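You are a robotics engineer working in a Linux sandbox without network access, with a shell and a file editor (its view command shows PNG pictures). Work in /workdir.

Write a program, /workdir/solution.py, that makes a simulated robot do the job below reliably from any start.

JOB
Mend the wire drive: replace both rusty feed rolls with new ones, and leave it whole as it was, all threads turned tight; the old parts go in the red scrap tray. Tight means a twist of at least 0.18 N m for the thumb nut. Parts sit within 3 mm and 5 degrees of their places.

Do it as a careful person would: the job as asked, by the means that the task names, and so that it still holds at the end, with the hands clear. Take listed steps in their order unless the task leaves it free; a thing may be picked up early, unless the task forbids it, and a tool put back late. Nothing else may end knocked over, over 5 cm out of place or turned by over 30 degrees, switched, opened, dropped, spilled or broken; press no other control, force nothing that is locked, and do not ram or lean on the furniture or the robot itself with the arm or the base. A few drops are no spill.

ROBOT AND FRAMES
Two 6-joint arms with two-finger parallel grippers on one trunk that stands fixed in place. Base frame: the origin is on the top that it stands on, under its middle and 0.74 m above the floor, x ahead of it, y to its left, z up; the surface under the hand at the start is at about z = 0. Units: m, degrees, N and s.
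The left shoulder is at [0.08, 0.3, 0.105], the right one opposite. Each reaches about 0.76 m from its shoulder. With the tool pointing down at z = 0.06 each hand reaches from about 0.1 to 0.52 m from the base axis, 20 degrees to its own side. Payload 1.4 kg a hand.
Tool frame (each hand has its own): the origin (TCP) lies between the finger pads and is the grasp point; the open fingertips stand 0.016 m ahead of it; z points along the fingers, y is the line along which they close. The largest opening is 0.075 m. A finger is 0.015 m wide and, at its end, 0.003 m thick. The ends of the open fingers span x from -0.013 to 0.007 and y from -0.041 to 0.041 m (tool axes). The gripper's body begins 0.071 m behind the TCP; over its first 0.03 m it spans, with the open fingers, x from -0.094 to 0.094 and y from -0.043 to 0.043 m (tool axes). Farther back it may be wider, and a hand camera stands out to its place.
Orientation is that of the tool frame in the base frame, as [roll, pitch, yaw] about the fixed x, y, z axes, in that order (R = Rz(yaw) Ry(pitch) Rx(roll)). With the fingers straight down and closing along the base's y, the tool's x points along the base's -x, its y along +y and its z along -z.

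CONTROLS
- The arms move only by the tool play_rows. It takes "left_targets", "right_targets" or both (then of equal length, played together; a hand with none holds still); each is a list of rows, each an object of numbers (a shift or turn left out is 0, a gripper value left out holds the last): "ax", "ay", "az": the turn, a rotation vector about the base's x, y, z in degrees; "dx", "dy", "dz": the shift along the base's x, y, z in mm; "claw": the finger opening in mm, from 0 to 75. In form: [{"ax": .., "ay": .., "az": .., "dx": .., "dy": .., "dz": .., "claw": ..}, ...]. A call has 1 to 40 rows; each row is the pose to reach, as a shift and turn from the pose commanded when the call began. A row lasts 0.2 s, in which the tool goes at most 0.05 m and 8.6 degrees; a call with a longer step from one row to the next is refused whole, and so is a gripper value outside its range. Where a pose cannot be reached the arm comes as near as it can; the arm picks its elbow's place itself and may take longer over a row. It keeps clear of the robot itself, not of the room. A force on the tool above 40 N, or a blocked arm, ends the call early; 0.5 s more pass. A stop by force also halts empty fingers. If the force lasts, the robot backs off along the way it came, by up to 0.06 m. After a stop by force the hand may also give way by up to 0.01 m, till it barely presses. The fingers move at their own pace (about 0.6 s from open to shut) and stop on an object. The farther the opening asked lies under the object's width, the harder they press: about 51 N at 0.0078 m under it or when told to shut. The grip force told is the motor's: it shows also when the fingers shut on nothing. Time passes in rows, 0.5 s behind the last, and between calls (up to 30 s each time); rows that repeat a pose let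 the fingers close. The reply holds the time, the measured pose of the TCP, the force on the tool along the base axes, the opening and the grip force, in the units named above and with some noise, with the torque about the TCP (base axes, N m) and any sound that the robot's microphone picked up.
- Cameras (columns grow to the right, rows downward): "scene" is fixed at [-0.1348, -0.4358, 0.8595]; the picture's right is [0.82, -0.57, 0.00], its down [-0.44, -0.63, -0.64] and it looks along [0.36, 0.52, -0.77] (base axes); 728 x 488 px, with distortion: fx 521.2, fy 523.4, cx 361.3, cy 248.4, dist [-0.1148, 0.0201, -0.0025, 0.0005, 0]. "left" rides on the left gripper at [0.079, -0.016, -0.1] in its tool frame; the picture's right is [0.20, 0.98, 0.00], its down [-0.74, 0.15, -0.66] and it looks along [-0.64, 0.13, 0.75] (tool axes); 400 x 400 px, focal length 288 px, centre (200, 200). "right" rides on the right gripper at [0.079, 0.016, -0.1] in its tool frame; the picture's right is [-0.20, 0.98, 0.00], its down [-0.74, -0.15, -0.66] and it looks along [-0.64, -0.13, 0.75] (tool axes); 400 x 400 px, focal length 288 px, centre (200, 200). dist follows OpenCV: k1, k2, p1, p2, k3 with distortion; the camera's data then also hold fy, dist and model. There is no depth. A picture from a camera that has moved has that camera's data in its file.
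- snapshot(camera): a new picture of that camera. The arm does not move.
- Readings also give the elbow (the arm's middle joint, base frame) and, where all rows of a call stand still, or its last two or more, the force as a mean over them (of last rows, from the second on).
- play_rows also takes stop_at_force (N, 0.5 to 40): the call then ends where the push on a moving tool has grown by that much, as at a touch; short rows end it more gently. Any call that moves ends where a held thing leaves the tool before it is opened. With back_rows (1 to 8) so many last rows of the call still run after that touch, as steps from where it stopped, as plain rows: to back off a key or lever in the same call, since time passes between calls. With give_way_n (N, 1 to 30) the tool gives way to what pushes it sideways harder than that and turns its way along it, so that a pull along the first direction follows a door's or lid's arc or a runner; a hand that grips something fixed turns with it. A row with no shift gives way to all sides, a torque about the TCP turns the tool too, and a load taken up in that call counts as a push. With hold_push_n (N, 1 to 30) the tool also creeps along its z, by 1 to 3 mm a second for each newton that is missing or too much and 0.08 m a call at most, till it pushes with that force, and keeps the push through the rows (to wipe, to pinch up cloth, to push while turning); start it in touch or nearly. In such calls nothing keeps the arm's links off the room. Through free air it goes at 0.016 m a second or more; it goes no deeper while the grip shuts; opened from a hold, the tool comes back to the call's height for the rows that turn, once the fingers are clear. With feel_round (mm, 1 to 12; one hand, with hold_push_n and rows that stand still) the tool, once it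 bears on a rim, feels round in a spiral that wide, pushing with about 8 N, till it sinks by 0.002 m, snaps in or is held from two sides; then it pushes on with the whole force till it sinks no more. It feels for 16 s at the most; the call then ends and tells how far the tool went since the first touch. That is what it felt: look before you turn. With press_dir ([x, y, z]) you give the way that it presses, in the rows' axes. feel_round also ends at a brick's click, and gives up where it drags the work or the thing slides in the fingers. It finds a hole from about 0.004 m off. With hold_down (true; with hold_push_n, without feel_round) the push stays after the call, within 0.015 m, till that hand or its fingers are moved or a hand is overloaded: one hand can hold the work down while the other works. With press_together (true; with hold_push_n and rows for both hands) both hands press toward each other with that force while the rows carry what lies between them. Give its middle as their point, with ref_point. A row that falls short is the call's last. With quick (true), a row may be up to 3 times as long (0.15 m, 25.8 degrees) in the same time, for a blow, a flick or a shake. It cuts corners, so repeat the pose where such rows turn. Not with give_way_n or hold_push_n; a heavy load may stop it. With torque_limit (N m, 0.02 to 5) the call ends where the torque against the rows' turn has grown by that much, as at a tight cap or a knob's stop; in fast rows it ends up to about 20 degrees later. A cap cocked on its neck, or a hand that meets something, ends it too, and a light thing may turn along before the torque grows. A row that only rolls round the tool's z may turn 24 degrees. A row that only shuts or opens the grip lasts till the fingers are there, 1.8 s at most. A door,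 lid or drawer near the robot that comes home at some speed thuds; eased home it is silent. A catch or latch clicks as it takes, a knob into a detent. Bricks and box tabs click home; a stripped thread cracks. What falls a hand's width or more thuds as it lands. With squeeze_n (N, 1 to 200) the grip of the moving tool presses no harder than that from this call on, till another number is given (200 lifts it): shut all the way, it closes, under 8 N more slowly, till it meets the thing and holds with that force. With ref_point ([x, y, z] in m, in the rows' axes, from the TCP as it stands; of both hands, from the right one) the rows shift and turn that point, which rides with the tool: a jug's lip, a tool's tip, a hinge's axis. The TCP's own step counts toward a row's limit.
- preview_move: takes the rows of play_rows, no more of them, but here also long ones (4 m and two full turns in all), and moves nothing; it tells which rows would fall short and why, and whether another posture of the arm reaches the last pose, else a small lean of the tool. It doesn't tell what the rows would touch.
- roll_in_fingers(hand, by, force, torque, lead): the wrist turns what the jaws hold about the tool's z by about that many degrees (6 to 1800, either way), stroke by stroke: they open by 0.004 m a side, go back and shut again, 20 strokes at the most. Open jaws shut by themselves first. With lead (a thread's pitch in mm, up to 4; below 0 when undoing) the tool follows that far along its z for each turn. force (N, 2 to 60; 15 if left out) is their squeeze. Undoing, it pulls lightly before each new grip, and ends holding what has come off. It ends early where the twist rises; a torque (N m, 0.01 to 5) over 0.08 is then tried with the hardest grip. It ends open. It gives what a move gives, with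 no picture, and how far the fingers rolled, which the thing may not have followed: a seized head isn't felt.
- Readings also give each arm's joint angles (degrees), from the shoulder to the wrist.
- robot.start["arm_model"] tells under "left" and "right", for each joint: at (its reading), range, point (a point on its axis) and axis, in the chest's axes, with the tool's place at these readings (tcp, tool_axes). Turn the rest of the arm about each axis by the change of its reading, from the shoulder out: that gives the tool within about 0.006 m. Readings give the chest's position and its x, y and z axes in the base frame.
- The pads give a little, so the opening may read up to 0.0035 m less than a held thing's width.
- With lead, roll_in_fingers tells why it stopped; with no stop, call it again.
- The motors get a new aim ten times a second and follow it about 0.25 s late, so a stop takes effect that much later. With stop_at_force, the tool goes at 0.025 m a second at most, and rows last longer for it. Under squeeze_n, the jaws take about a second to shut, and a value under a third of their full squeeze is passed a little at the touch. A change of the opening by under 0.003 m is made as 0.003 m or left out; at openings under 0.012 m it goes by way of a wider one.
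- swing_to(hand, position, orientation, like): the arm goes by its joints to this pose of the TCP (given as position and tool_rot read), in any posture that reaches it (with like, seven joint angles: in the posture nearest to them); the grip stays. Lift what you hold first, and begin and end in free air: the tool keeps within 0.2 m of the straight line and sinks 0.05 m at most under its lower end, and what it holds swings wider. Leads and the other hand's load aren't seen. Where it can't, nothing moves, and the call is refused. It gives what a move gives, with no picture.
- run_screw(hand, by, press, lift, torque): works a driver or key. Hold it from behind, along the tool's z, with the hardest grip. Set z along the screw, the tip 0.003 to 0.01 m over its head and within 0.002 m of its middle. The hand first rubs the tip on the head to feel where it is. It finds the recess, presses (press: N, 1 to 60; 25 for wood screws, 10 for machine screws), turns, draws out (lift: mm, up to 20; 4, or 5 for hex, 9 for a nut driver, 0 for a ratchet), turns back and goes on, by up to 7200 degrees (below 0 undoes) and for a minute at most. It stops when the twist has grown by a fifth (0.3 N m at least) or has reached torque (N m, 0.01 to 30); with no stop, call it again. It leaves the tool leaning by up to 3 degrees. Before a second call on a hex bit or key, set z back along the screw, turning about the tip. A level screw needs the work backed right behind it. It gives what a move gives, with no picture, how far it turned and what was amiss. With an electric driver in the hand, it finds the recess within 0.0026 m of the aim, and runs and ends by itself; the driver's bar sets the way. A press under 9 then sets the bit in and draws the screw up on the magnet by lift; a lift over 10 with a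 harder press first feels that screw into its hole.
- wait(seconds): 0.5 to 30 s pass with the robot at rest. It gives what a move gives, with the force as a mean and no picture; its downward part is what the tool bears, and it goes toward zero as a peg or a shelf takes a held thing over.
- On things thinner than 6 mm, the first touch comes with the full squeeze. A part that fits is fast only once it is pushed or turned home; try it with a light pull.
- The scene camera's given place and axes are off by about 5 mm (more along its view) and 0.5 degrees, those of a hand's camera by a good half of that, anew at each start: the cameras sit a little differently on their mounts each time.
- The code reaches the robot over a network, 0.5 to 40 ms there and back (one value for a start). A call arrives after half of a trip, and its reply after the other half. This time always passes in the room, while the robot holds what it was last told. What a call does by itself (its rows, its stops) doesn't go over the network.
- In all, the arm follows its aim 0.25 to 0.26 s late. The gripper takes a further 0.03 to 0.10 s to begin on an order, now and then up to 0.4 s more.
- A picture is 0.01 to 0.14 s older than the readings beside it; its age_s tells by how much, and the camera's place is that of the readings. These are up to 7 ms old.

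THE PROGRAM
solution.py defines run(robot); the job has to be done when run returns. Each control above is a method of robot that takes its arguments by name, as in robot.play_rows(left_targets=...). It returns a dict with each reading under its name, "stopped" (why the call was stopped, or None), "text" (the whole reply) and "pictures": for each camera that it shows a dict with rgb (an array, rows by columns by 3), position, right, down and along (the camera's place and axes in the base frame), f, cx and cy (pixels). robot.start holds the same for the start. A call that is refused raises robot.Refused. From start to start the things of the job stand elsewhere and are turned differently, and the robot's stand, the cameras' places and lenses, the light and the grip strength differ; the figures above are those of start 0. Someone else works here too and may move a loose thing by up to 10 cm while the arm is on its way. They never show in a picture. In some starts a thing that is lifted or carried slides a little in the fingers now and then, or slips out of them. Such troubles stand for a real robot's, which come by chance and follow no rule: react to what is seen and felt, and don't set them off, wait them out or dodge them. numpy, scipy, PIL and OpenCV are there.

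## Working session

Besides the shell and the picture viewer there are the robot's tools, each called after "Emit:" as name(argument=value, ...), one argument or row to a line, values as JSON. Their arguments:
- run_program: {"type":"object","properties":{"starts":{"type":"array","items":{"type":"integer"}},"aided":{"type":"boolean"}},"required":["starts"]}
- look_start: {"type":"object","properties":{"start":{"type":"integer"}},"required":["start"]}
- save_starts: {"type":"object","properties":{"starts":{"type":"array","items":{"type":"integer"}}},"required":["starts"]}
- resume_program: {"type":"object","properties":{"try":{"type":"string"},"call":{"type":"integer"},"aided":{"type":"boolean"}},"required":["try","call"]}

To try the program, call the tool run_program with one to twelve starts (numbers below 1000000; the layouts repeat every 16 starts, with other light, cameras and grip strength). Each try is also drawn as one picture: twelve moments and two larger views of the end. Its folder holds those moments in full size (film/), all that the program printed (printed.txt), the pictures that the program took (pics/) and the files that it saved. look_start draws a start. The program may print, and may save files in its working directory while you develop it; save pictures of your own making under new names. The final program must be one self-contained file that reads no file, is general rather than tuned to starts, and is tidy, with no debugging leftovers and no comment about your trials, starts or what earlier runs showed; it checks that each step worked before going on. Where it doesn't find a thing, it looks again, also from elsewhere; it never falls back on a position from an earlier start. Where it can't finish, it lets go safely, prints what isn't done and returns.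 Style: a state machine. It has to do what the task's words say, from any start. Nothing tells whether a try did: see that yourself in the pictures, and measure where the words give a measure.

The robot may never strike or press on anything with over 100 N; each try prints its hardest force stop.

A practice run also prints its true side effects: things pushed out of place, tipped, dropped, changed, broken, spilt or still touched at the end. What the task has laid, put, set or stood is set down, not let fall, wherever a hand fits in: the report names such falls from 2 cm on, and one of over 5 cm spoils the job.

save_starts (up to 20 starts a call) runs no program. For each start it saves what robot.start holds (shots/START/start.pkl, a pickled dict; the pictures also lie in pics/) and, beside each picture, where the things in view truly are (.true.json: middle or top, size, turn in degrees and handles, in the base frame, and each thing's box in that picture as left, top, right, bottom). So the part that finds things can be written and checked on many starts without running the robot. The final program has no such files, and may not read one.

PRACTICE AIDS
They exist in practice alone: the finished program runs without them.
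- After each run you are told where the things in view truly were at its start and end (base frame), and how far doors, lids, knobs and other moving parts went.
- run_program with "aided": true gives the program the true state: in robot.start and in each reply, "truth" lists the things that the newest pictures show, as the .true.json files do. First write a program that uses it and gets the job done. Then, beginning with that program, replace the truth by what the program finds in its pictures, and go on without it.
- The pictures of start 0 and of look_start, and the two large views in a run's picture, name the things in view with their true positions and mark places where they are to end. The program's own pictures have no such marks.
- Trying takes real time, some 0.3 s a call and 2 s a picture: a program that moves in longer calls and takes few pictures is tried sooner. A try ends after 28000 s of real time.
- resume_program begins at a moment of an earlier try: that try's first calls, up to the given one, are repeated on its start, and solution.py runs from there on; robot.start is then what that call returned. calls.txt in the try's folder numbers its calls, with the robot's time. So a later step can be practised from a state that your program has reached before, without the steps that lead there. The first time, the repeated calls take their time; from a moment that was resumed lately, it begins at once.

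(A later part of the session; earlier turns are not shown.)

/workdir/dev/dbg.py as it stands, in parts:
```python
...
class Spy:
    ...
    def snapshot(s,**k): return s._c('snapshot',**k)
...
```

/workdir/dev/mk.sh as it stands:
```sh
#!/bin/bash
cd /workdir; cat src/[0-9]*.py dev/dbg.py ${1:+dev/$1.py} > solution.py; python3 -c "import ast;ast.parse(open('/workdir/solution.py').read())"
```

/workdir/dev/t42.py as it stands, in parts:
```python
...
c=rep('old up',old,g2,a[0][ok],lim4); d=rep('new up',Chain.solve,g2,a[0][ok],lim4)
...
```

```bash
cd /workdir; cat dev/dbg.py; grep -n "# DBG" src/*.py | cut -c1-170; cat dev/ctx.sh dev/sum.sh dev/ev.sh
```

```text
import pickle, os, time, glob, traceback
np.set_printoptions(precision=1,suppress=True,linewidth=200)
ROWS={}; KEPT=[]; SPY=[None]; T0=time.time()
def mmdeg(v): return np.array(v)*np.r_[[1e3]*3,[57.296]*3]
def note(*a):
    s='#%d '%SPY[0].n+' '.join(str(x) for x in a)
    with open('notes.txt','a') as f: f.write(s+'\n')
def keep(arm,picture,tag,solids,fit):
    KEPT.append(dict(n=SPY[0].n,side=arm.side,tag=tag,T=fit.T,info=fit.info,joints=arm.joints,ag=fit.agreement,count=fit.count,camera=arm.camera,mount=arm.mount,width=arm.width,held=arm.held and arm.held.kind.name,args=[[plain(s) for s in FITS[0][0]],FITS[0][1],FITS[0][2],[plain(s) for s in FITS[0][3]],FITS[0][4]]))
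FITS=[]
def plain(s): return (s.is_box,s.frame,s.size,s.material,s.weight)
NAMES={'guard':'roll guard','rusty roll':'rusty feed roll','new roll':'new feed roll','thumb nut':'thumb nut','scrap tray':'red scrap tray','peg board':'peg board'}
def against_truth(cell,kind,T):
    c=apply(T,[0,0,kind.hull[:,2].max()/2]); s='at %s tilt %.0f'%(c*1e3,angle_between(T[:3,2],UP))
    ts=[t for t in SPY[0].truth if t['name']==NAMES[kind.name] and 'centre' in t]
    if ts:
        t=min(ts,key=lambda t:gap(t['centre'],c)); s+=' err %s t%d'%((c-t['centre'])*1e3,t['tilt'])
    return s
def nut_truth(arm):
    if SPY[0].truth:
        arm.picture(); note('nut truth',[(t['centre'][2],t['yaw']) for t in SPY[0].truth if t['name']=='thumb nut' and gap(t['centre'],arm.pose[:3,3])<0.03],'yaw %.0f'%arm.yaw_of(arm.pose))
class Spy:
    def __init__(s,robot):
        s.r=robot; s.start=robot.start; s.Refused=robot.Refused; s.last=robot.start; s.n=0; s.truth=robot.start.get('truth',[]); SPY[0]=s
    def __getstate__(s): return {'n':s.n}
    def _c(s,name,**k):
        if time.time()-T0>720: raise SystemError('debug time cap')
        r=getattr(s.r,name)(**k); s.n+=1
        if name!='snapshot':
            s.last=r
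            for side in ('left','right'):
                if side+'_targets' in k:
                    rows=k[side+'_targets']
                    with open('moves.txt','a') as f: f.write('#%d %s %d rows to %s | p %s j %s w %.1f F %s M %s\n'%(s.n,side[0],len(rows),np.array(list(rows[-1].values())),np.array(r[side+'_position'])*1e3,np.delete(r[side+'_joint angles'],2),r[side+'_width']*1e3,r[side+'_contact_force'],r[side+'_torque']))
                    ROWS[s.n]=rows
            ex=[l for l in r['text'].split('\n') if l and not l.startswith(('left_','right_','chest','t:','truth')) and 'joints allow' not in l]
            ex=[e for e in ex if not e.startswith('stops so far')]
            if ex: note('TXT',[e[:200] for e in ex])
        if 'truth' in r: s.truth=r['truth']
        return r
    def play_rows(s,**k): return s._c('play_rows',**k)
    def snapshot(s,**k): return s._c('snapshot',**k)
    def wait(s,**k): return s._c('wait',**k)
KINDS={k.name:k for k in (GUARD,OLD_ROLL,NEW_ROLL,NUT,TRAY,BOARD)}
class Pk(pickle.Pickler):
    def persistent_id(s,o):
        if isinstance(o,Kind): return ('kind',o.name)
        if isinstance(o,Spy): return ('spy',)
        if isinstance(o,State): return ('state',o.name)
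        if isinstance(o,type) and globals().get(o.__name__) is o: return ('class',o.__name__)
class Upk(pickle.Unpickler):
    def persistent_load(s,p): return {'kind':lambda:KINDS[p[1]],'spy':lambda:SPY[0],'state':lambda:State[p[1]],'class':lambda:globals()[p[1]]}[p[0]]()
def checkpoint(job):
    note('STATE',job.state.name,'t=%.0f'%SPY[0].last['t'],'cpu=%.0f'%time.process_time())
    for a in job.cell.arms: a.reply={k:v for k,v in a.reply.items() if k!='pictures'}
    with open('ck_%d.pkl'%SPY[0].n,'wb') as f: Pk(f).dump((SPY[0].last['t'],SPY[0].n,job))
def restore(robot):
    best=None
    for f in glob.glob('/workdir/runs/06*/ck_*.pkl'):
        try: t,n,job=Upk(open(f,'rb')).load()
        except Exception as e: continue
        a=job.hands.working or job.cell.arms[0]
        d=np.abs(np.array(a.reply[a.side+'_position'])-robot.start[a.side+'_position']).max()+abs(t-robot.start['t'])*1e-4
        if best is None or d<best[0]: best=(d,f,n,job)
    print('restored',best[:3]); robot.n=best[2]
    return best[3]
def run(robot):
    global T0; T0=time.time()
    robot=Spy(robot)
    try:
        job=restore(robot) if robot.start['t']>0.5 else Job(robot)
        (globals().get('experiment') or Job.run)(job)
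    except Exception: print(traceback.format_exc()[-1500:])
    finally: pickle.dump(KEPT,open('kept.pkl','wb')); pickle.dump(ROWS,open('rows.pkl','wb'))
src/20_vision.py:292:    FITS[:] = [(solids, inv(camera) @ T, cov, hiding, searches)]  # DBG
src/25_fallen.py:126:    note("recognise", kind.name, " | ".join("%.2f %.2f t%.0f h%.0f" % (o[0], o[1], tilt_of(o[2]), heading(o[2][:3, 2])) for o in sorted(options, key=
src/50_world.py:163:            note("notice drive", T[:3, 3] / MM, "%.2f %.0f" % (fit.agreement, fit.count), "other %.2f %.0f" % min((f.agreement, f.count) for f in fits
src/50_world.py:181:        before = inv(self.drive) @ arm.pose  # DBG
src/50_world.py:185:        note("drive %.2f %.0f" % (fit.agreement, fit.count), "jump", mmdeg(unsmall(inv(before) @ inv(self.drive) @ arm.pose)))  # DBG
src/50_world.py:186:        keep(arm, picture, "drive", solids, fit)  # DBG
src/50_world.py:197:        note("grip %.2f %.0f" % (fit.agreement, fit.count), mmdeg(unsmall(inv(arm.grip @ pose(PINCH)) @ arm.grip @ arm.mount @ fit.T @ arm.grip @ pose
src/50_world.py:198:        keep(arm, picture, "grip", thing.kind.solids, fit)  # DBG
src/50_world.py:226:        note("locate", kind.name, "%.2f %.0f" % (best.agreement, best.count), against_truth(self, kind, seen))  # DBG
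src/50_world.py:227:        keep(arm, picture, kind.name, kind.solids, best)  # DBG
src/55_hands.py:95:            note("search", kind.name, point / MM, len(hints), len(unseen))  # DBG
src/55_hands.py:164:        note("grip for", kind.name, best[0], best[1] and (best[1].side, "rel lean %.0f" % angle_between(best[2][:3, 2], -UP), "world lean %.0f" % angl
src/55_hands.py:176:            note("hover error", error / MM, angle_between(where()[:3, 2], arm.pose[:3, 2]))  # DBG
src/55_hands.py:218:        note("down lag", arm.lag / MM)  # DBG
src/55_hands.py:220:        note("down lag then", arm.lag / MM)  # DBG
src/55_hands.py:228:            note("width", arm.width)  # DBG
src/55_hands.py:235:        note("pull from z %.1f" % (level / MM), "rose %.1f" % ((arm.pose[2, 3] - level) / MM), "lag", arm.lag / MM, arm.width)  # DBG
src/55_hands.py:249:        note("lifted lag", arm.lag / MM, arm.width)  # DBG
src/55_hands.py:334:        note("drag", thing.kind.name, best[0], best[1] and (best[1].side, best[2][:3, 3] / MM, best[2][:3, 2] * 100, heading(-best[2][:3, 0]), best[3]
src/55_hands.py:397:            note("lower z %.1f" % (arm.pose[2, 3] / MM), "lag", arm.lag / MM, "F", arm.reply[arm.side + "_contact_force"])  # DBG
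src/55_hands.py:427:        note("set down at", self.cell.pose_of(arm.held)[:3, 3] / MM)  # DBG
src/55_hands.py:499:        note("park", kind.name, place[:3, 3] / MM, heading(place[:3, 0]), "tilt %.0f" % tilt_of(stance))  # DBG
src/58_fit.py:54:            note("left", (arm.pose[:3, 3] - where()[:3, 3]) / MM)  # DBG
src/58_fit.py:91:        note("press with", arm.side, min(costs), angle_between(T[:3, 2], -UP), heading(-T[:3, 0]))  # DBG
src/58_fit.py:104:            note("press", (arm.pose[:3, 3] - where()[:3, 3]) / MM, "lag", arm.lag / MM, arm.reply[arm.side + "_contact_force"], arm.torque)  # DBG
src/58_fit.py:105:        note("snapped", arm.heard, arm.lag / MM)  # DBG
src/58_fit.py:137:        note("stroke", arm.side, low, high)  # DBG
src/58_fit.py:169:        nut_truth(arm)  # DBG
src/58_fit.py:174:        note("twists", (np.array(twists) * 100).astype(int), "friction %.2f" % friction)  # DBG
src/58_fit.py:175:        nut_truth(arm)  # DBG
src/58_fit.py:189:            note("down stroke rise %.1f" % (nut.rise / MM), "lag", arm.lag / MM, arm.torque, arm.width)  # DBG
src/60_job.py:44:            checkpoint(self)  # DBG
src/60_job.py:49:                note("TROUBLE", self.state.name, trouble)  # DBG
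#!/bin/bash
# ctx.sh RUN from to [m] : notes (and moves) between two call numbers
d=/workdir/runs/$1; (awk -v a=$2 -v b=$3 '{k=substr($1,2)+0} k>=a && k<=b' $d/notes.txt | grep -v "${5:-zzzz}"; [ "$4" = m ] && awk -v a=$2 -v b=$3 '{k=substr($1,2)+0} k>=a && k<=b' $d/moves.txt | sed 's/ rows to / /; s/ M \[.*//') | sort -s -t'#' -k2,2n | sed 's/  */ /g; s/\[ /[/g' | cut -c1-170
#!/bin/bash
# sum.sh NNN : key lines of each run
for d in /workdir/runs/$1_start*; do echo "== ${d##*/}"; grep -h "TROUBLE\|twists\|nut truth\|snapped\|TXT\| left \[" $d/notes.txt | grep -v "heard: pop\|heard: snap\|torque grew" | sed 's/nut truth //; s/  */ /g' | cut -c1-${2:-130} | tr '\n' ';' | cut -c1-${3:-1500}; echo; done
#!/bin/bash
# ev.sh RUN from to : main events
grep -h "STATE\|TROUBLE\|INJECT\|recognise [a-z ]* 1\.[1-9]\|recognise [a-z ]* 2\|grip for\|park" /workdir/runs/$1/notes.txt | grep -v "STATE RECOVER" | sed 's/STATE //g; s/ cpu=[0-9]*//g; s/  */ /g; s/\([0-9]\.[0-9]\)[0-9]\{4,\}/\1/g; s/thumb //; s/rel lean /r/; s/world lean /w/; s/heading /h/; s/ | [^|]* at / at /; s/'"'"'//g' | cut -c1-135 | awk -v a=${2:-0} -v b=${3:-99999} '{k=substr($1,2)+0} k>=a && k<=b'
```

```bash
cd /workdir; dev/mk.sh
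```

```text
(no output)
```

Emit:
run_program(
  starts=[413],
  aided=true,
)

```text
start 413: the program ran to its end; ended at 939 s after 635 calls; force stops 0; side effects: none; picture: runs/065_start413/film.png
truly, at the start (base frame, m): new feed roll middle [0.357, -0.3, 0.018], turned -49.0 degrees; new feed roll middle [0.393, -0.416, 0.006], turned -117.0 degrees; roll guard middle [0.288, -0.1, 0.111], turned -90.0 degrees; scrap top [0.37, 0.2, 0.004], turned -90.0 degrees; peg board middle [0.322, -0.291, 0.01], turned -130.0 degrees; red scrap tray middle [0.37, 0.2, 0.015], turned -90.0 degrees; leaflet middle [0.629, -0.021, 0.133], turned -88.0 degrees
truly, at the end (base frame, m): roll guard middle [0.288, -0.1, 0.111], turned -90.0 degrees; rusty feed roll middle [0.37, 0.171, 0.01], turned -80.0 degrees; rusty feed roll middle [0.37, 0.229, 0.01], turned -99.0 degrees; scrap top [0.37, 0.2, 0.004], turned -90.0 degrees; peg board middle [0.323, -0.287, 0.01], turned -130.0 degrees; red scrap tray middle [0.37, 0.2, 0.015], turned -90.0 degrees
done: rusty rolls in the tray, 2 of 2
done: new rolls on their shafts, 2 of 2
done: thumb nuts tight, 2 of 2
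done: guard clicked home, 1 of 1
```

```bash
cd /workdir; cp dev/solution_clean_063.py solution.py; ls runs | tail -2; dev/ev.sh 065_start413
```

```text
064_start423
065_start413
#0 PREPARE t=0
#0 FIND_DRIVE t=0
#20 FIND_BOARD t=53
#20 FIND_PARTS t=53
#24 FIND_PARTS t=63
#28 GUARD_OFF t=71
#28 grip for guard 1.1 (right, r20, w20, h-1, 0.05)
#40 park guard [ 220. -520. 0.] -91.3 tilt 0
#54 NUT_OFF t=108
#132 park nut [ 280. -380. 0.] -22.6 tilt 0
#143 NUT_OFF t=241
#215 park nut [140. -40. 0.] 74.0 tilt 0
#227 SCRAP_ROLL t=366
#227 grip for rusty roll 3.5 (left, r10, w10, h-71, 0.04)
#252 SCRAP_ROLL t=402
#252 grip for rusty roll 4.5 (left, r30, w30, h-71, 0.04)
#275 ROLL_ON t=432
#275 grip for new roll 7.3 (right, r25, w25, h-44, 0.04)
#319 ROLL_ON t=490
#319 grip for new roll 3.4 (right, r10, w10, h-11, 0.04)
#361 NUT_ON t=537
#361 grip for nut 1.5 (right, r0, w0, h-62, 0.029)
#402 TIGHTEN t=594
#457 NUT_ON t=694
#457 grip for nut 1.6 (right, r0, w0, h84, 0.029)
#493 TIGHTEN t=735
#562 GUARD_ON t=846
#562 grip for guard 0.9 (right, r20, w20, h-92, 0.05)
#609 PRESS_GUARD t=897
#631 INSPECT t=918
#635 REPORT t=939
```

```bash
cd /workdir; python3 - <<'E'
import re,os
calls=[l.split() for l in open('runs/064_start413/calls.txt') if l.strip() and l[0].isdigit()]
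snaps=[int(c[0]) for c in calls if c[-1]=='snapshot']
pics=sorted(f for f in os.listdir('runs/064_start413/pics') if f.endswith('png') and not f.startswith('000'))
print(len(snaps),len(pics))
print([(s,p[:5]) for s,p in zip(snaps,pics) if 340<s<365 or 570<s<720])
E
awk 'NR>=594 && NR<=606' runs/064_start413/calls.txt | tr '\n' ';'; echo; awk 'NR>=586 && NR<=596' runs/064_start413/calls.txt | tr '\n' ';'
cat > solution.py <<'E'
def run(robot):
    print("\n".join(l[:260] for l in robot.start["text"].splitlines() if not l.startswith(("left_", "chest", "truth"))))
    r = robot.snapshot(camera="scene")
    for t in r.get("truth", []):
        if "guard" in t["name"] or "new" in t["name"]:
            print(t["name"], t.get("centre"), t.get("tilt"), t.get("yaw"))
E
```

```text
148 148
[(342, '382_r'), (344, '384_r'), (346, '387_r'), (349, '390_r'), (351, '392_r'), (357, '398_r'), (360, '401_r'), (571, '620_r'), (576, '626_r'), (578, '628_s'), (580, '630_r'), (582, '632_r'), (584, '634_r'), (586, '636_r'), (588, '638_r'), (596, '646_r'), (598, '648_s'), (600, '650_r'), (602, '652_r'), (604, '654_r'), (606, '656_r'), (608, '658_r'), (616, '666_r'), (618, '668_s'), (620, '670_r'), (622, '672_r'), (624, '674_r'), (626, '676_r'), (628, '678_r'), (636, '686_r'), (638, '688_s'), (640, '690_r'), (642, '692_r'), (644, '694_r'), (646, '696_r'), (648, '698_r'), (650, '700_r'), (658, '708_r'), (660, '710_s'), (662, '712_r'), (664, '714_r'), (666, '716_r'), (668, '718_r'), (670, '720_r'), (672, '722_r'), (675, '725_r'), (677, '727_r'), (679, '729_r'), (683, '733_r'), (689, '739_r'), (691, '741_r'), (702, '753_r'), (704, '755_s'), (706, '757_r'), (708, '759_r'), (710, '761_r'), (712, '763_r'), (714, '765_r'), (716, '767_r')]
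594 930.5 s play_rows;595 932.1 s play_rows;596 932.1 s snapshot;597 934.8 s play_rows;598 934.8 s snapshot;599 938.6 s play_rows;600 938.6 s snapshot;601 945.9 s play_rows;602 945.9 s snapshot;603 948.3 s play_rows;604 948.3 s snapshot;605 953.3 s play_rows;606 953.3 s snapshot;
586 918.5 s snapshot;587 925.6 s play_rows;588 925.6 s snapshot;589 926.6 s play_rows;590 927.5 s play_rows;591 928.2 s play_rows;592 928.9 s play_rows;593 929.6 s play_rows;594 930.5 s play_rows;595 932.1 s play_rows;596 932.1 s snapshot;
```

Emit:
resume_program(
  try="064_start413",
  call=592,
  aided=true,
)

```text
start 413: the program ran to its end; ended at 929 s after 1 calls; force stops 0; side effects: none; picture: runs/066_start413/film.png
truly, at the start (base frame, m): new feed roll middle [0.357, -0.3, 0.018], turned -49.0 degrees; new feed roll middle [0.393, -0.416, 0.006], turned -117.0 degrees; roll guard middle [0.288, -0.1, 0.111], turned -90.0 degrees; scrap top [0.37, 0.2, 0.004], turned -90.0 degrees; peg board middle [0.322, -0.291, 0.01], turned -130.0 degrees; red scrap tray middle [0.37, 0.2, 0.015], turned -90.0 degrees; leaflet middle [0.629, -0.021, 0.133], turned -88.0 degrees
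truly, at the end (base frame, m): new feed roll middle [0.304, -0.067, 0.096], turned 135.0 degrees; new feed roll middle [0.304, -0.133, 0.096], turned 96.0 degrees; thumb nut middle [0.304, -0.067, 0.11], turned -73.0 degrees; thumb nut middle [0.304, -0.133, 0.11], turned 46.0 degrees; roll guard middle [0.237, -0.537, 0.025], turned -165.0 degrees; rusty feed roll middle [0.368, 0.173, 0.01], turned -79.0 degrees; scrap top [0.37, 0.2, 0.004], turned -90.0 degrees; peg board middle [0.322, -0.289, 0.01], turned -130.0 degrees; red scrap tray middle [0.37, 0.2, 0.015], turned -90.0 degrees
t: 928.9
right_position: [0.2352, -0.5816, 0.0781]
right_tool_rot: [178.8, -13.8, 103.3]
right_contact_force: [-0.3, -1.3, -1.3]
right_torque: [-0.24, -0.15, -0.05]
right_width: 0.0634
right_grip_force: 0.0
right_joint angles: [-62.2, 35.9, 0.0, 72.0, 85.3, 85.4, 14.1]
right_elbow: [0.1411, -0.4549, 0.3191]
right hand out of reach, approached as far as the arm can: row 1 (row 1: joint 4 at its end (1 is at the shoulder); short by 0.004 m and 1.0 degrees)
right joints allow a turn about the tool's z of: [100.0, -130.0]
new feed roll [0.304, -0.067, 0.096] 0 135.0
new feed roll [0.304, -0.133, 0.096] 0 96.0
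roll guard [0.237, -0.537, 0.025] 58 -165.0
```

```bash
cd /workdir; cp dev/solution_clean_063.py solution.py; sed -n 1425,1582p solution.py; sed -n 2078,2258p solution.py
```

```text
    def look(self, arm):
        """Takes a picture and brings everything in it up to date."""
        picture = arm.picture()
        self.calibration.fade(arm)
        if self.drive is None:
            self.notice_drive(arm, picture)
        if self.drive is not None:
            if arm.held:
                self.measure_grip(arm, picture)
            self.measure_drive(arm, picture)
            for thing in self.things:
                if thing.T is not None:
                    self.follow(arm, picture, thing)
            for kind in (GUARD, TRAY, BOARD, NEW_ROLL, OLD_ROLL, NUT):
                if self.missing(kind) and not any(thing.fallen for thing in self.missing(kind)):
                    self.notice(arm, picture, kind)
        return picture

    def assembly(self):
        seated = [thing for thing in self.things if thing.seat is not None]
        return seated, DRIVE + [s for t in seated for s in placed(t.kind.solids, t.on_drive)]

    def notice_drive(self, arm, picture):
        """Tries the drive's model on the largest yellow patches of this picture and of the scene camera's."""
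        solids = self.assembly()[1]
        top = pose((GUARD_SEAT * MM + GUARD.top) * UP)
        for T in patches(picture, arm.camera, GUARD, top[2, 3])[:2] + self.overviewed[:1]:
            if not self.visible(arm, picture, apply(T, GUARD.hull)).any():
                continue
            guesses = [pose(flat(T[:3, 3]), T[:3, :3] @ turn_z(flip)) for flip in (0, 180)]
            fits = [fit_among(picture, arm.camera, solids, guess,
                              self.calibration.expect(arm, guess)[1] + spread(8, 3, top), [], 3) for guess in guesses]
            fit = max(fits, key=lambda fit: fit.count)
            if fit.agreement > 0.68 and fit.count > 150:
                seen = arm.camera @ fit.T
                self.calibration.suppose(pose(flat(seen[:3, 3]), turn_z(heading(seen[:3, 0]))),
                                         spread(np.array([100, 100, 1.5]), np.array([0.1, 0.1, 20])))
                self.calibration.learn(arm, fit)
                return
            self.glimpses.append((GUARD, apply(T, GUARD.top * UP)))

    def measure_drive(self, arm, picture):
        seated, solids = self.assembly()
        arm.sees_drive = False
        marks = np.array([s.frame[:3, 3] for s in placed(solids, self.drive)])
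        if self.visible(arm, picture, marks + 0.03 * UP, self.things).sum() < 4:
            return
        cov = self.calibration.expect(arm, self.drive)[1] + spread(1, 0.3, inv(self.drive) @ arm.pose)
        fit = fit_among(picture, arm.camera, solids, self.drive, cov, self.solids(seated, drive=False),
                       3 if np.trace(cov[3:, 3:]) > np.radians(2) ** 2 else 1)
        if fit.agreement > (0.54 if fit.count > 120 else 0.6) and fit.count > 40:
            self.calibration.learn(arm, fit)
            arm.sees_drive = True

    def measure_grip(self, arm, picture):
        """Measures how the held thing sits in the fingers.  Close over its seat a nut is lost in its own shadow."""
        thing = arm.held
        place = (inv(self.drive) @ self.pose_of(thing))[:3, 3]
        if thing.kind is NUT and min(np.linalg.norm(place - seat[:3, 3]) for seat in NUT.seats) < 0.022:
            return
        cov = spread(np.array([3, 0.7, 3]), np.array([1.5, 6, 2]), arm.grip @ pose(PINCH))
        fit = fit_among(picture, arm.camera, thing.kind.solids, self.pose_of(thing), cov, self.solids([thing]))
        thing.in_view = fit.agreement > 0.55
        if thing.in_view:
            arm.grip = inv(arm.mount @ fit.T)

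    def locate(self, arm, picture, thing, T, doubt, least):
        """The thing's pose near T, or None.

        A thing that is about level is taken to lie level unless the picture clearly says otherwise.
        A mere glimpse shows that a known thing is there, but does not change its pose.
        The steel rim of a new roll on edge hardly shows against the bench.
        """
        kind, others, camera = thing.kind, self.solids([thing]), arm.camera

        def fit(guess, turns, searches):
            cov = spread(np.array([doubt, doubt, 6]), np.array(turns), pose(kind.top / 2 * UP))
            return fit_among(picture, camera, kind.solids, guess, cov, others, searches)

        if tilt_of(T) > 45:
            best = fit(T, [4, 4, 4], 2)
            least *= 0.6 if kind is NEW_ROLL else 1.0
        else:
            best = fit(pose(T[:3, 3] if kind in PARTS else flat(T[:3, 3]), turn_z(heading(T[:3, 0]))), [1, 1, 5], 2)
            for guess in (T, camera @ best.T) if kind in PARTS else ():
                askew = fit(guess, [4, 4, 4] if kind is GUARD else [15, 15, 1], 1)
                if (askew.agreement > best.agreement + 0.05 and askew.count > max(best.count, 25)
                        and (3 if kind is GUARD else 7) < tilt_of(camera @ askew.T) < 45):
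                    best = askew
        seen = camera @ best.T
        if best.agreement < least or best.count < 10 or apply(seen, kind.hull)[:, 2].min() < -0.022:
            return None
        return seen if best.count > 20 or thing.T is None else thing.T

    def follow(self, arm, picture, thing):
        """Measures a loose thing anew.  It counts as missing if its place is in plain view and bare.

        Of a guard that is being reached for, a sleeve is enough to go by.
        The board may have been placed from a mere corner of it, so it is also tried where its colour shows.
        """
        kind, points = thing.kind, apply(thing.T, thing.kind.hull)
        shown = self.visible(arm, picture, points + 2 * MM * UP, [thing]).mean()
        enough = 0.08 if kind is GUARD and thing.tried else 0.4
        guesses = [thing.T] + (patches(picture, arm.camera, kind, kind.top)[:1] if kind is BOARD else [])
        poses = (self.locate(arm, picture, thing, guess, 8, kind.plain) for guess in guesses if shown > enough)
        T = next((T for T in poses if T is not None), None)
        thing.in_view = T is not None
        if thing.in_view:
            thing.T = T
        elif shown > 0.8 and np.linalg.norm(thing.T[:3, 3] - arm.camera[:3, 3]) < 0.3:
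            thing.lose(thing.T, fallen=kind is GUARD or tilt_of(thing.T) > 20 or thing.in_the_way)

    def is_new(self, kind, point):
        """Whether a thing seen there is on the bench, and is no known one, no roll's bore and no part of the robot."""
        known = [(self.pose_of(thing), 1.5 * kind.radius) for thing in self.all(kind)]
        known += [(roll.T, 0.01) for roll in self.all(OLD_ROLL, NEW_ROLL) if kind is NUT]
        return (self.on_bench(point) and all(T is None or gap(T[:3, 3], point) > apart for T, apart in known)
                and all(s.distance(point + 0.01 * UP) > 0.016 * (kind is NUT) for s in self.furniture))

    def notice(self, arm, picture, kind):
        """Finds missing things that lie level on the bench.  A large one must be in the picture as a whole."""
        for T in patches(picture, arm.camera, kind, kind.top)[:4]:
            missing, top = self.missing(kind), apply(T, kind.top * UP)
            if (missing and self.is_new(kind, T[:3, 3])
                    and self.visible(arm, picture, top[None], self.all(TRAY, BOARD))[0]):
                T = self.locate(arm, picture, missing[0], T, 10, kind.plain + 0.05)
                if T is None or kind in (TRAY, GUARD) and picture.shows(
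                        picture.project(apply(inv(arm.camera) @ T, kind.hull))).mean() < 0.75:
                    self.glimpses.append((kind, top))
                elif self.is_new(kind, T[:3, 3]):
                    self.found(missing[0], T)

    def found(self, thing, T):
        """The guard looks the same from both ends, and is taken to have turned the least."""
        if thing.kind is GUARD and T[:3, 1] @ thing.last_seen[:3, 1] < 0:
            T = T @ pose(axes=turn_z(180))
        thing.T, thing.in_view, thing.fallen = T, True, False
        thing.in_the_way = thing.kind in PARTS and apply(T, thing.kind.hull)[:, 2].max() > 0.072

    def overview(self, kind, height):
        """Where the scene camera shows something of the kind's colour and size."""
        picture = Picture(self.robot.snapshot(camera="scene")["pictures"]["scene"])
        self.overviewed = patches(picture, picture.given, kind, height)[:4]
        return [apply(T, kind.top * UP) for T in self.overviewed]


# ---------------------------------------------------------------------------
# Moving about, searching, taking and setting down
# ---------------------------------------------------------------------------

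GRID = np.array([(x, y, 0.0) for x in np.arange(0.06, 0.53, 0.04) for y in np.arange(-0.72, 0.73, 0.04)])
AROUND = np.array([(x, y, 0.0) for x in (-1, 1) for y in (-1, 1)])
# Where a point is to show in a hand's picture (right and down, in focal lengths): at best, and if need be.
AIMS = ([(0, -0.3)], [(0, -0.52), (-0.42, -0.35), (0.42, -0.35), (0, 0)])
OPEN = 0.075
SQUEEZE = 50
AWKWARD = 12



class Fitter(Hands):
    """Puts parts on their seats and turns the nuts."""

    def seating(self, kind, seat):
        """The cost of each way to grip a part that is to go on that seat."""
        T = self.cell.drive @ kind.seats[seat]
        but = [thing for thing in self.cell.all(kind) if thing.seat == seat]
        if kind is NUT:
            turner = self.stroke(seat)[0]
            return lambda arm, lean: 0.0 if arm is turner and not lean else np.inf
        return lambda arm, lean: self.placing(arm, kind, grasp(kind, 0, lean), T, but)[0]

    def line_up(self, arm, seat, yaws=None):
        """Brings the held part just over its pin.  Gives where(), the tool's pose with the part seated."""
        cell, kind = self.cell, arm.held.kind
        Z = self.placing(arm, kind, arm.grip, cell.drive @ kind.seats[seat], yaws=yaws)[1]

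        def where():
            return cell.drive @ kind.seats[seat] @ Z @ arm.grip

        self.travel(arm, shifted(where(), (kind.entry + 0.025) * UP))
        cell.look(arm)
        if not (arm.sees_drive and arm.held.in_view):
            raise Trouble("the %s can't be made out beside its seat" % kind.name)
        self.hover(arm, where, (kind.entry + 4 * MM) * UP, 0.8 * MM)
        return where

    def rub(self, arm, radius, spin):
        """Moves the tool round a small level circle, and turns it to and fro by spin."""
        start = arm.goal
        axis = apply(start, PINCH)
        arm.follow([shifted(turned_about(start, axis, turn_z(spin * np.sin(np.radians(a)))),
                            turn_z(1.25 * a) @ [radius, 0, 0]) for a in range(30, 361, 30)] + [start])

    def slide_on(self, arm, where):
        """Lowers the held part down its pin, rubbing it round where it catches.  True if it gets to its seat."""
        kind = arm.held.kind
        near = 4 * MM if kind is GUARD else 1.2 * MM
        self.lower(arm, 0.04, 5 * MM, 2 * MM)
        for radius in np.array([2, 3, 3, 4, 5]) * MM:
            off = arm.pose[:3, 3] - where()[:3, 3]
            if off[2] < near:
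                break
            begun = off[2] < kind.entry - 4 * MM
            arm.shift((arm.lag[2] - (11 if begun else 6) * MM) * UP - (0 if begun else 0.6) * flat(off))
            self.rub(arm, radius, 1.5 if kind is GUARD else 8)
            if arm.lag[2] < (9 if begun else 4.5) * MM:
                arm.relax()
                self.lower(arm, 0.04, 5 * MM, 2 * MM)
            self.cell.look(arm)
        return arm.pose[2, 3] - where()[2, 3] < near

    def put_on(self, arm, seat):
        """Puts the held roll or guard on its seat."""
        thing = arm.held
        for _ in range(3):
            where = self.line_up(arm, seat)
            arm.heard.clear()
            if self.slide_on(arm, where):
                self.let_go(arm, seat)
                thing.fast = thing.kind is not GUARD or bool(arm.heard & CLICKS)
                self.cell.look(arm)
                return
            arm.relax()
            arm.rise(where()[2, 3] + thing.kind.entry + 0.012 - arm.pose[2, 3])
        raise Trouble("the %s does not go down on its seat" % thing.kind.name)

    def press_home(self, guard, off_centre):
        """Presses on the guard's handle with the shut fingertips, ever harder.  True once the latch is heard."""
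        cell = self.cell
        spot = np.array([0, off_centre, GUARD.height])
        options = [(arm, touch(spot, downward(yaw, lean)))
                   for arm in cell.arms for yaw in range(-60, 61, 20) for lean in (0, 10, 20, 30)]
        costs = [cell.rate(arm, [cell.pose_of(guard) @ T], 0.0, [guard])[0] + angle_between(T[:3, 2], -UP) / 30
                 + 0.5 * (arm is not self.working) for arm, T in options]
        arm, T = options[int(np.argmin(costs))]

        def where():
            return cell.pose_of(guard) @ T

        self.travel(arm, shifted(where(), 0.025 * UP), OPEN)
        cell.look(arm)
        arm.stay(claw=0, squeeze_n=SQUEEZE)
        self.hover(arm, where, 8 * MM * UP, 1.5 * MM)
        arm.heard.clear()
        while (not arm.heard & CLICKS and arm.force[2] < HARDEST and arm.lag[2] < FARTHEST
               and arm.pose[2, 3] > where()[2, 3] - 0.012):
            arm.shift(-3.5 * MM * UP)
        arm.relax()
        arm.rise(0.025)
        return bool(arm.heard & CLICKS)

    # Nuts

    def stroke(self, seat):
        """The arm that turns the nut on that seat, and its yaws at the clockwise and the other end."""
        point = apply(self.cell.drive @ NUT.seats[seat] @ grasp(NUT, 0, 0), PINCH) + THREAD * UP
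        yaws, options = np.arange(-100, 101, 5), []
        for arm in self.cell.arms:
            miss = arm.solve([arm.upright(point, yaw) for yaw in yaws], arm.chain.home)[1]
            for first, last in itertools.combinations(range(len(yaws)), 2):
                cost = miss[first:last + 1].max() / 0.003 + 100 / (yaws[last] - yaws[first]) + gap(arm.foot, point)
                options.append((cost, arm, yaws[first], yaws[last]))
        return min(options, key=lambda option: option[0])[1:]

    def on_seat(self, arm, seat, yaw):
        """An arm's yaw at a nut's seat, as a turn in the frame of that seat."""
        T = self.cell.drive @ NUT.seats[seat]
        return heading(T[:3, 3] - arm.foot) + yaw - heading(T[:3, 0])

    def turn_back(self, arm, yaw):
        """Opens the fingers and turns the wrist back, centring it on the stud as the last stroke felt it."""
        arm.shift(0.4 * flat(arm.lag), claw=NUT.opening)
        arm.twist(yaw)
        arm.steady(1 * MM, 1 * MM, 3)

    def unscrew(self, nut):
        """Undoes the nut stroke by stroke, till it follows a light pull.  It ends in the hand."""
        arm, low, high = self.stroke(nut.seat)
        self.reach_for(nut, arm, grasp(NUT, self.on_seat(arm, nut.seat, low), 0))
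        nut.fast = False
        for _ in range(8 * 360 // (high - low)):
            self.close_on(arm, nut)
            arm.twist(high, PITCH)
            nut.rise = min(THREAD, nut.rise + PITCH * (high - low) / 360)
            if self.comes_off(arm):
                self.lift(arm, nut, 0.02, grasp(NUT, 0, 0))
                return arm
            self.turn_back(arm, low)
        raise Trouble("a thumb nut does not come off")

    def screw_on(self, arm, seat):
        """Starts the held nut on its thread; a light pull tells whether it has caught."""
        nut = arm.held
        _, low, high = self.stroke(seat)
        for _ in range(3):
            self.line_up(arm, seat, [self.on_seat(arm, seat, high)])
            self.lower(arm, 0.012, 4 * MM, 2 * MM)
            arm.twist(low, PITCH, torque_limit=0.25)
            arm.relax()
            if not self.comes_off(arm):
                self.let_go(arm, seat)
                nut.rise = THREAD - PITCH * (high - low) / 360
                return
            arm.shift(0.015 * UP)
        raise Trouble("a thumb nut does not catch its thread")

    def twist_on(self, arm, low, friction):
        """Turns the gripped nut on in small steps.  Gives the greatest twist felt at two steps running."""
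        twists, borne = [0.0], 0.0
        while len(twists) < 24 and borne < FIRM and arm.yaw_of(arm.goal) > low + 3:
            arm.twist(arm.yaw_of(arm.goal) - 3, PITCH, 3)
            twists.append(arm.torque[2] - friction)
            borne = max(borne, min(twists[-2:]))
        return borne

    def tighten(self, nut):
        """Runs the nut down stroke by stroke, and turns it on till the wrist feels a firm twist."""
        arm, low, high = self.stroke(nut.seat)
        self.reach_for(nut, arm, grasp(NUT, self.on_seat(arm, nut.seat, high), 0))
        arm.twist(high - 6, step=3)
        frictions = [arm.torque[2]]
        for _ in range(9 * 360 // (high - low)):
            self.close_on(arm, nut)
            first = arm.yaw_of(arm.pose)
            arm.twist(low, PITCH * (nut.rise > 0), torque_limit=0.25)
            nut.rise -= PITCH * (first - arm.yaw_of(arm.pose)) / 360
            if not arm.reply["stopped"]:
                frictions.append(arm.torque[2])
            elif self.twist_on(arm, low, np.median(frictions)) > TIGHT:
                arm.relax()
                self.open_up(arm, NUT)
                if nut.rise > THREAD / 2:
                    self.unscrew(nut)
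                    raise Trouble("a thumb nut jammed on its thread")
                nut.rise, nut.fast = 0.0, True
                return
            self.turn_back(arm, high)
        raise Trouble("a thumb nut does not come tight")
```

```bash
cd /workdir; sed -n 1,25p solution.py; sed -n 108,330p solution.py; sed -n 845,902p solution.py
```

```text
"""Replace the two feed rolls of the wire drive.

The program is a state machine (see Job at the end).  The hand cameras are the
measuring instruments: solid models of the drive and of its parts are fitted to
the edges in their pictures, which gives the true pose of the hand beside the
drive and of whatever the hand is about to take or already holds.
"""
import contextlib
import enum
import itertools
import re

import cv2
import numpy as np
from scipy import ndimage
from scipy.spatial.transform import Rotation

MM = 1e-3
UP = np.array([0.0, 0.0, 1.0])


# ---------------------------------------------------------------------------
# Poses (4 x 4 matrices)
# ---------------------------------------------------------------------------



# ---------------------------------------------------------------------------
# Solid models
# ---------------------------------------------------------------------------

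GREY, BLACK, YELLOW, RUST, BLUE, GREEN, RED, STEEL, WOOD = range(9)
# Look of each material beside the grey bench: log brightness, redness, yellowness.
LOOKS = np.array([[0.0, 0.0, 0.0], [-1.2, 0.0, 0.0], [-0.05, 0.27, 1.3], [-0.6, 0.29, 0.31], [-0.1, -0.4, -0.65],
                  [-0.9, -0.56, -0.21], [-0.35, 0.92, 0.52], [0.1, 0.0, 0.0], [0.1, 0.23, 0.44]])
# Of the coloured materials: the least chroma, the hue, and how far that may stray (degrees).
TINTS = {YELLOW: (0.58, 82, 14), RUST: (0.23, 47, 9), BLUE: (0.25, -122, 18), GREEN: (0.25, -159, 16),
         RED: (0.6, 29.5, 10), WOOD: (0.29, 62.5, 7)}
ALONG_X = turn([0, np.pi / 2, 0])
ALONG_Y = turn([np.pi / 2, 0, 0])


class Solid:
    """A box, or a tube about its own z.  Sizes are half sizes; of a tube: radius, bore, length."""

    def __init__(self, is_box, frame, size, material, weight):
        self.is_box, self.frame, self.size = is_box, frame, np.asarray(size, float)
        self.material, self.weight = material, weight

    def moved(self, T, weight=1.0):
        return Solid(self.is_box, T @ self.frame, self.size, self.material, self.weight * weight)

    def hit(self, origin, rays):
        """How far each ray goes till it meets the solid (inf if it misses), and the face met."""
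        o = (origin - self.frame[:3, 3]) @ self.frame[:3, :3]
        d = rays @ self.frame[:3, :3]
        d = np.where(np.abs(d) < 1e-9, 1e-9, d)
        slab_in = (-np.sign(d) * self.size - o) / d
        slab_out = (np.sign(d) * self.size - o) / d
        if self.is_box:
            near = slab_in.max(1)
            return np.where((near < slab_out.min(1)) & (near > 0), near, np.inf), slab_in.argmax(1)
        a, b, c = (u[..., 0] * v[..., 0] + u[..., 1] * v[..., 1] for u, v in ((d, d), (d, o), (o, o)))
        root = b * b - a * (c - self.size[0] ** 2)
        half = np.sqrt(np.maximum(root, 0))
        near = np.maximum((-b - half) / a, slab_in[:, 2])
        far = np.minimum((-b + half) / a, slab_out[:, 2])
        face = np.where(near > slab_in[:, 2], 0, 2)
        if self.size[1] > 0:
            in_bore = a * near ** 2 + 2 * b * near + c < self.size[1] ** 2
            wall = (-b + np.sqrt(np.maximum(b * b - a * (c - self.size[1] ** 2), 0))) / a
            near, face = np.where(in_bore, wall, near), np.where(in_bore, 1, face)
        return np.where((root > 0) & (near < far) & (near > 0), near, np.inf), face

    def distance(self, points, under=True):
        """How far points lie from the solid; with under, the room under it counts as solid too."""
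        points = np.maximum(points, [-np.inf, -np.inf, self.frame[2, 3] if under else -np.inf])
        p = np.abs((points - self.frame[:3, 3]) @ self.frame[:3, :3])
        if self.is_box:
            out = p - self.size
        else:
            out = np.stack([np.hypot(p[..., 0], p[..., 1]), p[..., 2]], -1) - self.size[::2]
        return np.linalg.norm(np.maximum(out, 0), axis=-1) + np.minimum(out.max(-1), 0)

    def outline(self, eye, step):
        """Points along the edges and contours, their tangents, and which edge each lies on."""
        lines, circles = [], []
        if self.is_box:
            for i in range(3):
                for s, t in ((1, 1), (1, -1), (-1, 1), (-1, -1)):
                    middle = np.roll([0.0, s, t], i) * self.size
                    lines.append((middle, np.eye(3)[i], self.size[i]))
        else:
            radius, bore, length = self.size
            circles = [(r, z) for r in (radius, bore) if r > 0 for z in (length, -length)]
            o = (eye - self.frame[:3, 3]) @ self.frame[:3, :3]
            if np.hypot(o[0], o[1]) > radius:
                spread = np.arccos(radius / np.hypot(o[0], o[1]))
                for a in np.arctan2(o[1], o[0]) + np.array([spread, -spread]):
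                    lines.append((radius * np.array([np.cos(a), np.sin(a), 0]), UP, length))
        points, tangents = [np.zeros((0, 3))], [np.zeros((0, 3))]
        for middle, along, length in lines:
            n = int(2 * length / step)
            points.append(middle + np.outer((np.arange(n) - (n - 1) / 2) * step, along))
            tangents.append(np.tile(along, (n, 1)))
        for r, z in circles:
            a = np.linspace(0, 2 * np.pi, max(10, int(2 * np.pi * r / step)), endpoint=False)
            points.append(np.c_[r * np.cos(a), r * np.sin(a), np.full(len(a), z)])
            tangents.append(np.c_[-np.sin(a), np.cos(a), np.zeros(len(a))])
        edge = np.concatenate([np.full(len(p), i) for i, p in enumerate(points)])
        return apply(self.frame, np.vstack(points)), np.vstack(tangents) @ self.frame[:3, :3].T, edge


def box(x, y, size_x, size_y, z0, z1, material, weight=1.0, yaw=0.0):
    frame = pose(np.array([x, y, (z0 + z1) / 2]) * MM, turn_z(yaw))
    return Solid(True, frame, np.array([size_x, size_y, z1 - z0]) * MM / 2, material, weight)


def disc(x, y, radius, z0, z1, material, weight=1.0, bore=0.0):
    frame = pose(np.array([x, y, (z0 + z1) / 2]) * MM)
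    return Solid(False, frame, np.array([radius, bore, (z1 - z0) / 2]) * MM, material, weight)


def rod(middle, axes, radius, length, material, weight=1.0):
    return Solid(False, pose(np.array(middle) * MM, axes), np.array([radius, 0, length / 2]) * MM,
                 material, weight)


def placed(solids, T, weight=1.0):
    """The solids at pose T; with weight 0 they only hide what lies behind them."""
    return [s.moved(T, weight) for s in solids]


def cast(solids, origin, rays):
    """For each ray the depth, the index of the solid met (-1 for none) and its face."""
    depth = np.full(len(rays), np.inf)
    index, face = np.full(len(rays), -1), np.zeros(len(rays), int)
    for i, solid in enumerate(solids):
        d, f = solid.hit(origin, rays)
        nearer = d < depth
        depth[nearer], index[nearer], face[nearer] = d[nearer], i, f[nearer]
    return depth, index, face


# ---------------------------------------------------------------------------
# The parts (mm).  The drive's frame lies on the bench under the middle of the
# guard, with x toward the motor.  A loose part's frame lies in its underside.
# ---------------------------------------------------------------------------

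SHAFT_X, SHAFT_Y = 16.0, 33.0
GUARD_SEAT, ROLL_SEAT, NUT_SEAT = 78.0, 90.0, 102.0
HUB_TOP, STUD_TOP, PIN_TOP, PIN_Y = 100.0, 109.0, 102.0, 78.0
SLEEVE = 15.0
SLACK = 14 * MM


def drive_body():
    solids = [box(37.4, 0, 149.3, 189.7, 68.8, 76.2, STEEL, 0.5),
              box(36.1, 0, 9.3, 7.4, 78, 97, YELLOW),
              disc(-3.2, 0, 16.2, 78, 86.1, BLACK, 0.5),
              box(34.7, 0, 114.6, 149.4, 0, 0.1, GREEN, 0.3),
              box(32, 0, 104.6, 104.6, 0, 68.8, GREEN, 0),
              rod((125, 0, 35), ALONG_X, 28, 110, BLACK, 0)]
    for s in (1, -1):
        x, y = SHAFT_X, s * SHAFT_Y
        solids += [disc(0, s * 78.4, 3.9, 78, 101, STEEL, 0.3),
                   box(36.2, s * 83.2, 17.1, 17.5, 78, 102.4, STEEL, 0.3),
                   rod((36.2, s * 83.3, 93.6), ALONG_Y, 3.6, 40.6, YELLOW),
                   disc(x, y, 22.9, 78, 89, BLACK, 0.5),
                   disc(x, y, 15, 89, 89.6, STEEL),
                   disc(x, y, 10.8, 89.6, 99.6, STEEL, 0.5),
                   disc(x, y, 3.2, 99.6, 108, STEEL, 0.3),
                   box(84.2, s * 32.9, 62.5, 16, 79.7, 88, BLACK, yaw=s * 60),
                   disc(72.2, s * 12.1, 4.8, 88, 92.7, STEEL),
                   disc(90.2, s * 43.3, 14.9, 88.6, 101.8, STEEL),
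                   disc(90.2, s * 43.3, 4.8, 101.8, 102.7, BLACK)]
    return solids


def guard_body():
    solids = [box(0, 0, 72.2, 176.5, 46.2, 46.5, YELLOW), box(0, 0, 14.5, 49, 46.5, 64.7, YELLOW, 0.3)]
    return solids + [disc(0, s * PIN_Y, SLEEVE / 2, 0, 46.2, YELLOW) for s in (1, -1)]


def tray_body():
    floor, label = box(0, 0, 104, 144, 0, 4, RED, 0.01), box(-55, 0, 0.4, 72, 2, 22, STEEL)
    walls = [box(s * 53.5, 0, 3, 150, 0, 30, RED) for s in (1, -1)]
    return walls + [box(0, s * 73.5, 110, 3, 0, 30, RED) for s in (1, -1)] + [floor, label]


def on_shafts(height):
    return [pose(np.array([SHAFT_X, s * SHAFT_Y, height]) * MM) for s in (1, -1)]


class Kind:
    """A kind of thing: its solids, its seats on the drive, and how it is gripped.

    top is the height of its coloured face, entry the height over its seat at
    which it meets its pin, tips_at that of the fingertips over its underside.
    patch bounds its area in a picture, in squares of its radius; plain is the
    least share of its edges that a picture must show.
    """

    def __init__(self, name, solids, colour, top, seats=(), entry=0.0, width=0.0, tips_at=0.0,
                 yaws=range(0, 360, 10), leans=(-25, -15, 0, 10, 20, 30, 40), patch=(0.25, 6), plain=0.55):
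        self.name, self.solids, self.colour, self.seats = name, solids, colour, seats
        self.top, self.entry, self.width, self.tips_at = top * MM, entry * MM, width * MM, tips_at * MM
        self.yaws, self.leans, self.patch, self.plain = yaws, leans, patch, plain
        self.opening = self.width + SLACK
        self.hull = np.vstack([s.outline(np.zeros(3), 0.012)[0] for s in solids if s.material != BLUE])
        self.height = self.hull[:, 2].max()
        self.middle = self.height / 2 * UP
        self.radius = np.linalg.norm(self.hull[:, :2], axis=1).max()
        top = self.hull[self.hull[:, 2] > self.top - 0.5 * MM]
        self.outline = np.vstack([top[::2] * [1, 1, 0], top[::4] * [0.5, 0.5, 0], np.zeros(3)])


DRIVE = drive_body()
GUARD = Kind("guard", guard_body(), YELLOW, 46.5, [pose(GUARD_SEAT * MM * UP)], PIN_TOP - GUARD_SEAT,
             width=50, tips_at=50, yaws=(0,), leans=(20, 30), patch=(0.15, 3))
OLD_ROLL = Kind("rusty roll", [disc(0, 0, 20, 0, 12, RUST, bore=11.2)], RUST, 12,
                on_shafts(ROLL_SEAT), HUB_TOP - ROLL_SEAT, width=40, tips_at=2.5, plain=0.43)
NEW_ROLL = Kind("new roll", [disc(0, 0, 20, 0, 12, STEEL, 0.5, bore=11.2), disc(0, 0, 18, -0.05, 12.05, BLUE, bore=13)],
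                BLUE, 12, on_shafts(ROLL_SEAT), HUB_TOP - ROLL_SEAT, width=40, tips_at=2.5, patch=(0.05, 6))
NUT = Kind("thumb nut", [disc(0, 0, 14.4, 0, 14.4, BLACK)], BLACK, 14.4,
           on_shafts(NUT_SEAT), STUD_TOP - NUT_SEAT, width=29, tips_at=3.5, patch=(1.5, 9))
TRAY = Kind("scrap tray", tray_body(), RED, 18)
BOARD = Kind("peg board", [box(0, 0, 70, 150, 0, 12, WOOD)] + [disc(0, s * 37, 8, 12, 20, WOOD, 0.01) for s in (1, -1)],
             WOOD, 12)
PARTS = (GUARD, NUT, OLD_ROLL, NEW_ROLL)
MAST = [disc(0, 0, 48, 0, 100, BLACK), box(-90, 0, 200, 60, 0, 600, BLACK)]
# The room round an arm's foot, out of which the robot keeps its hands.
ROUND_FOOT = [disc(0, 0, 62, 0, 350, BLACK), box(0, 0, 96, 216, 0, 48, BLACK)]
BENCH = box(300, 0, 2000, 2000, -200, 0, GREY)
# The middle of the part of the bench that both hands reach.
AHEAD = np.array([0.2, 0.0, 0.0])
# How far the bench goes to either side of the drive, and how far somebody else may move a loose thing.
HALF_BENCH, MOVED_BY = 0.645, 0.1


def in_reach(point):
    return -0.05 < point[0] < 0.58 and abs(point[1]) < 0.76


# ---------------------------------------------------------------------------
# Pictures, and fitting solids to them
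# ---------------------------------------------------------------------------



def hand_hull(mount, opening):
    """Points all over the hand, in the tool frame."""
    half = opening / MM / 2
    points = [(x, s * y, z) for z, least, thickness in FINGER_SECTIONS for s in (1, -1)
              for x in np.linspace(least, 5.5, 2 + int(-least / 22)) for y in (half, half + thickness)]
    points += [(x, y, z) for x in (-92, -44, 5) for y in (-47, 0, 47) for z in (-56, -75)]
    points += [(-44 + 45 * np.cos(a), 35 * np.sin(a), z) for a in np.arange(8) * np.pi / 4 for z in (-100, -140, -180)]
    camera = mount[:3, 3] / MM + [6, 0, -8]
    points += [camera + [x, y, z] for x in (-17, 17) for y in (-15, 15) for z in (-17, 17)]
    points += [camera * [k, k, 1] for k in (0.2, 0.45, 0.7)]
    return np.array(points, float) * MM


def downward(yaw, lean=0.0):
    """Tool axes with the fingers down, pointing by lean toward the heading yaw, away from the camera."""
    return turn_z(yaw) @ turn([0, -np.radians(lean), 0]) @ np.diag([-1.0, 1.0, -1.0])


def touch(point, axes):
    """The tool's pose with the lowest part of its shut fingertips on a point."""
    corners = TIP_CORNERS @ axes.T
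    return pose(point - corners[corners[:, 2] < corners[:, 2].min() + 0.5 * MM].mean(0), axes)


def pinching(point, axes):
    return pose(point - axes @ PINCH, axes)


def grasp(kind, yaw, lean):
    """The tool's pose in the frame of a thing that it grips."""
    axes = downward(yaw, lean)
    return pinching((kind.tips_at - ((TIP_CORNERS - PINCH) @ axes.T)[:, 2].min()) * UP, axes)


def makeshift_grips(kind):
    """Grips for a thing that lies any way up, in groups, each with the turn that they leave to be made.

    Seen from below, the guard is taken by a sleeve; a round thing on edge may be taken by its faces.
    """
    yaws = (0, 180) if kind is GUARD else kind.yaws
    points = [np.array([0, s * PIN_Y, 14]) * MM for s in (1, -1)] if kind is GUARD else [kind.middle]
    for lean in range(-170, 181, 10):
        if -50 < lean < (90 if kind is GUARD else 50):
            yield abs(lean), [grasp(kind, yaw, lean) for yaw in yaws]
        elif kind is not GUARD or abs(lean) > 100:
            yield abs(lean), [pinching(point, downward(yaw, lean)) for yaw in yaws for point in points]
    if kind is not GUARD:
        yield 150, [pinching(kind.middle, turn_z(yaw) @ axes) for yaw in yaws for axes in (ALONG_Y, ALONG_Y.T)]


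def span(kind, grip):
    """The width of a thing between the fingers."""
    if abs(grip[2, 1]) > 0.7:
        return kind.height + 2 * MM
    return SLEEVE * MM if abs(grip[1, 3]) > 0.05 else kind.width
```

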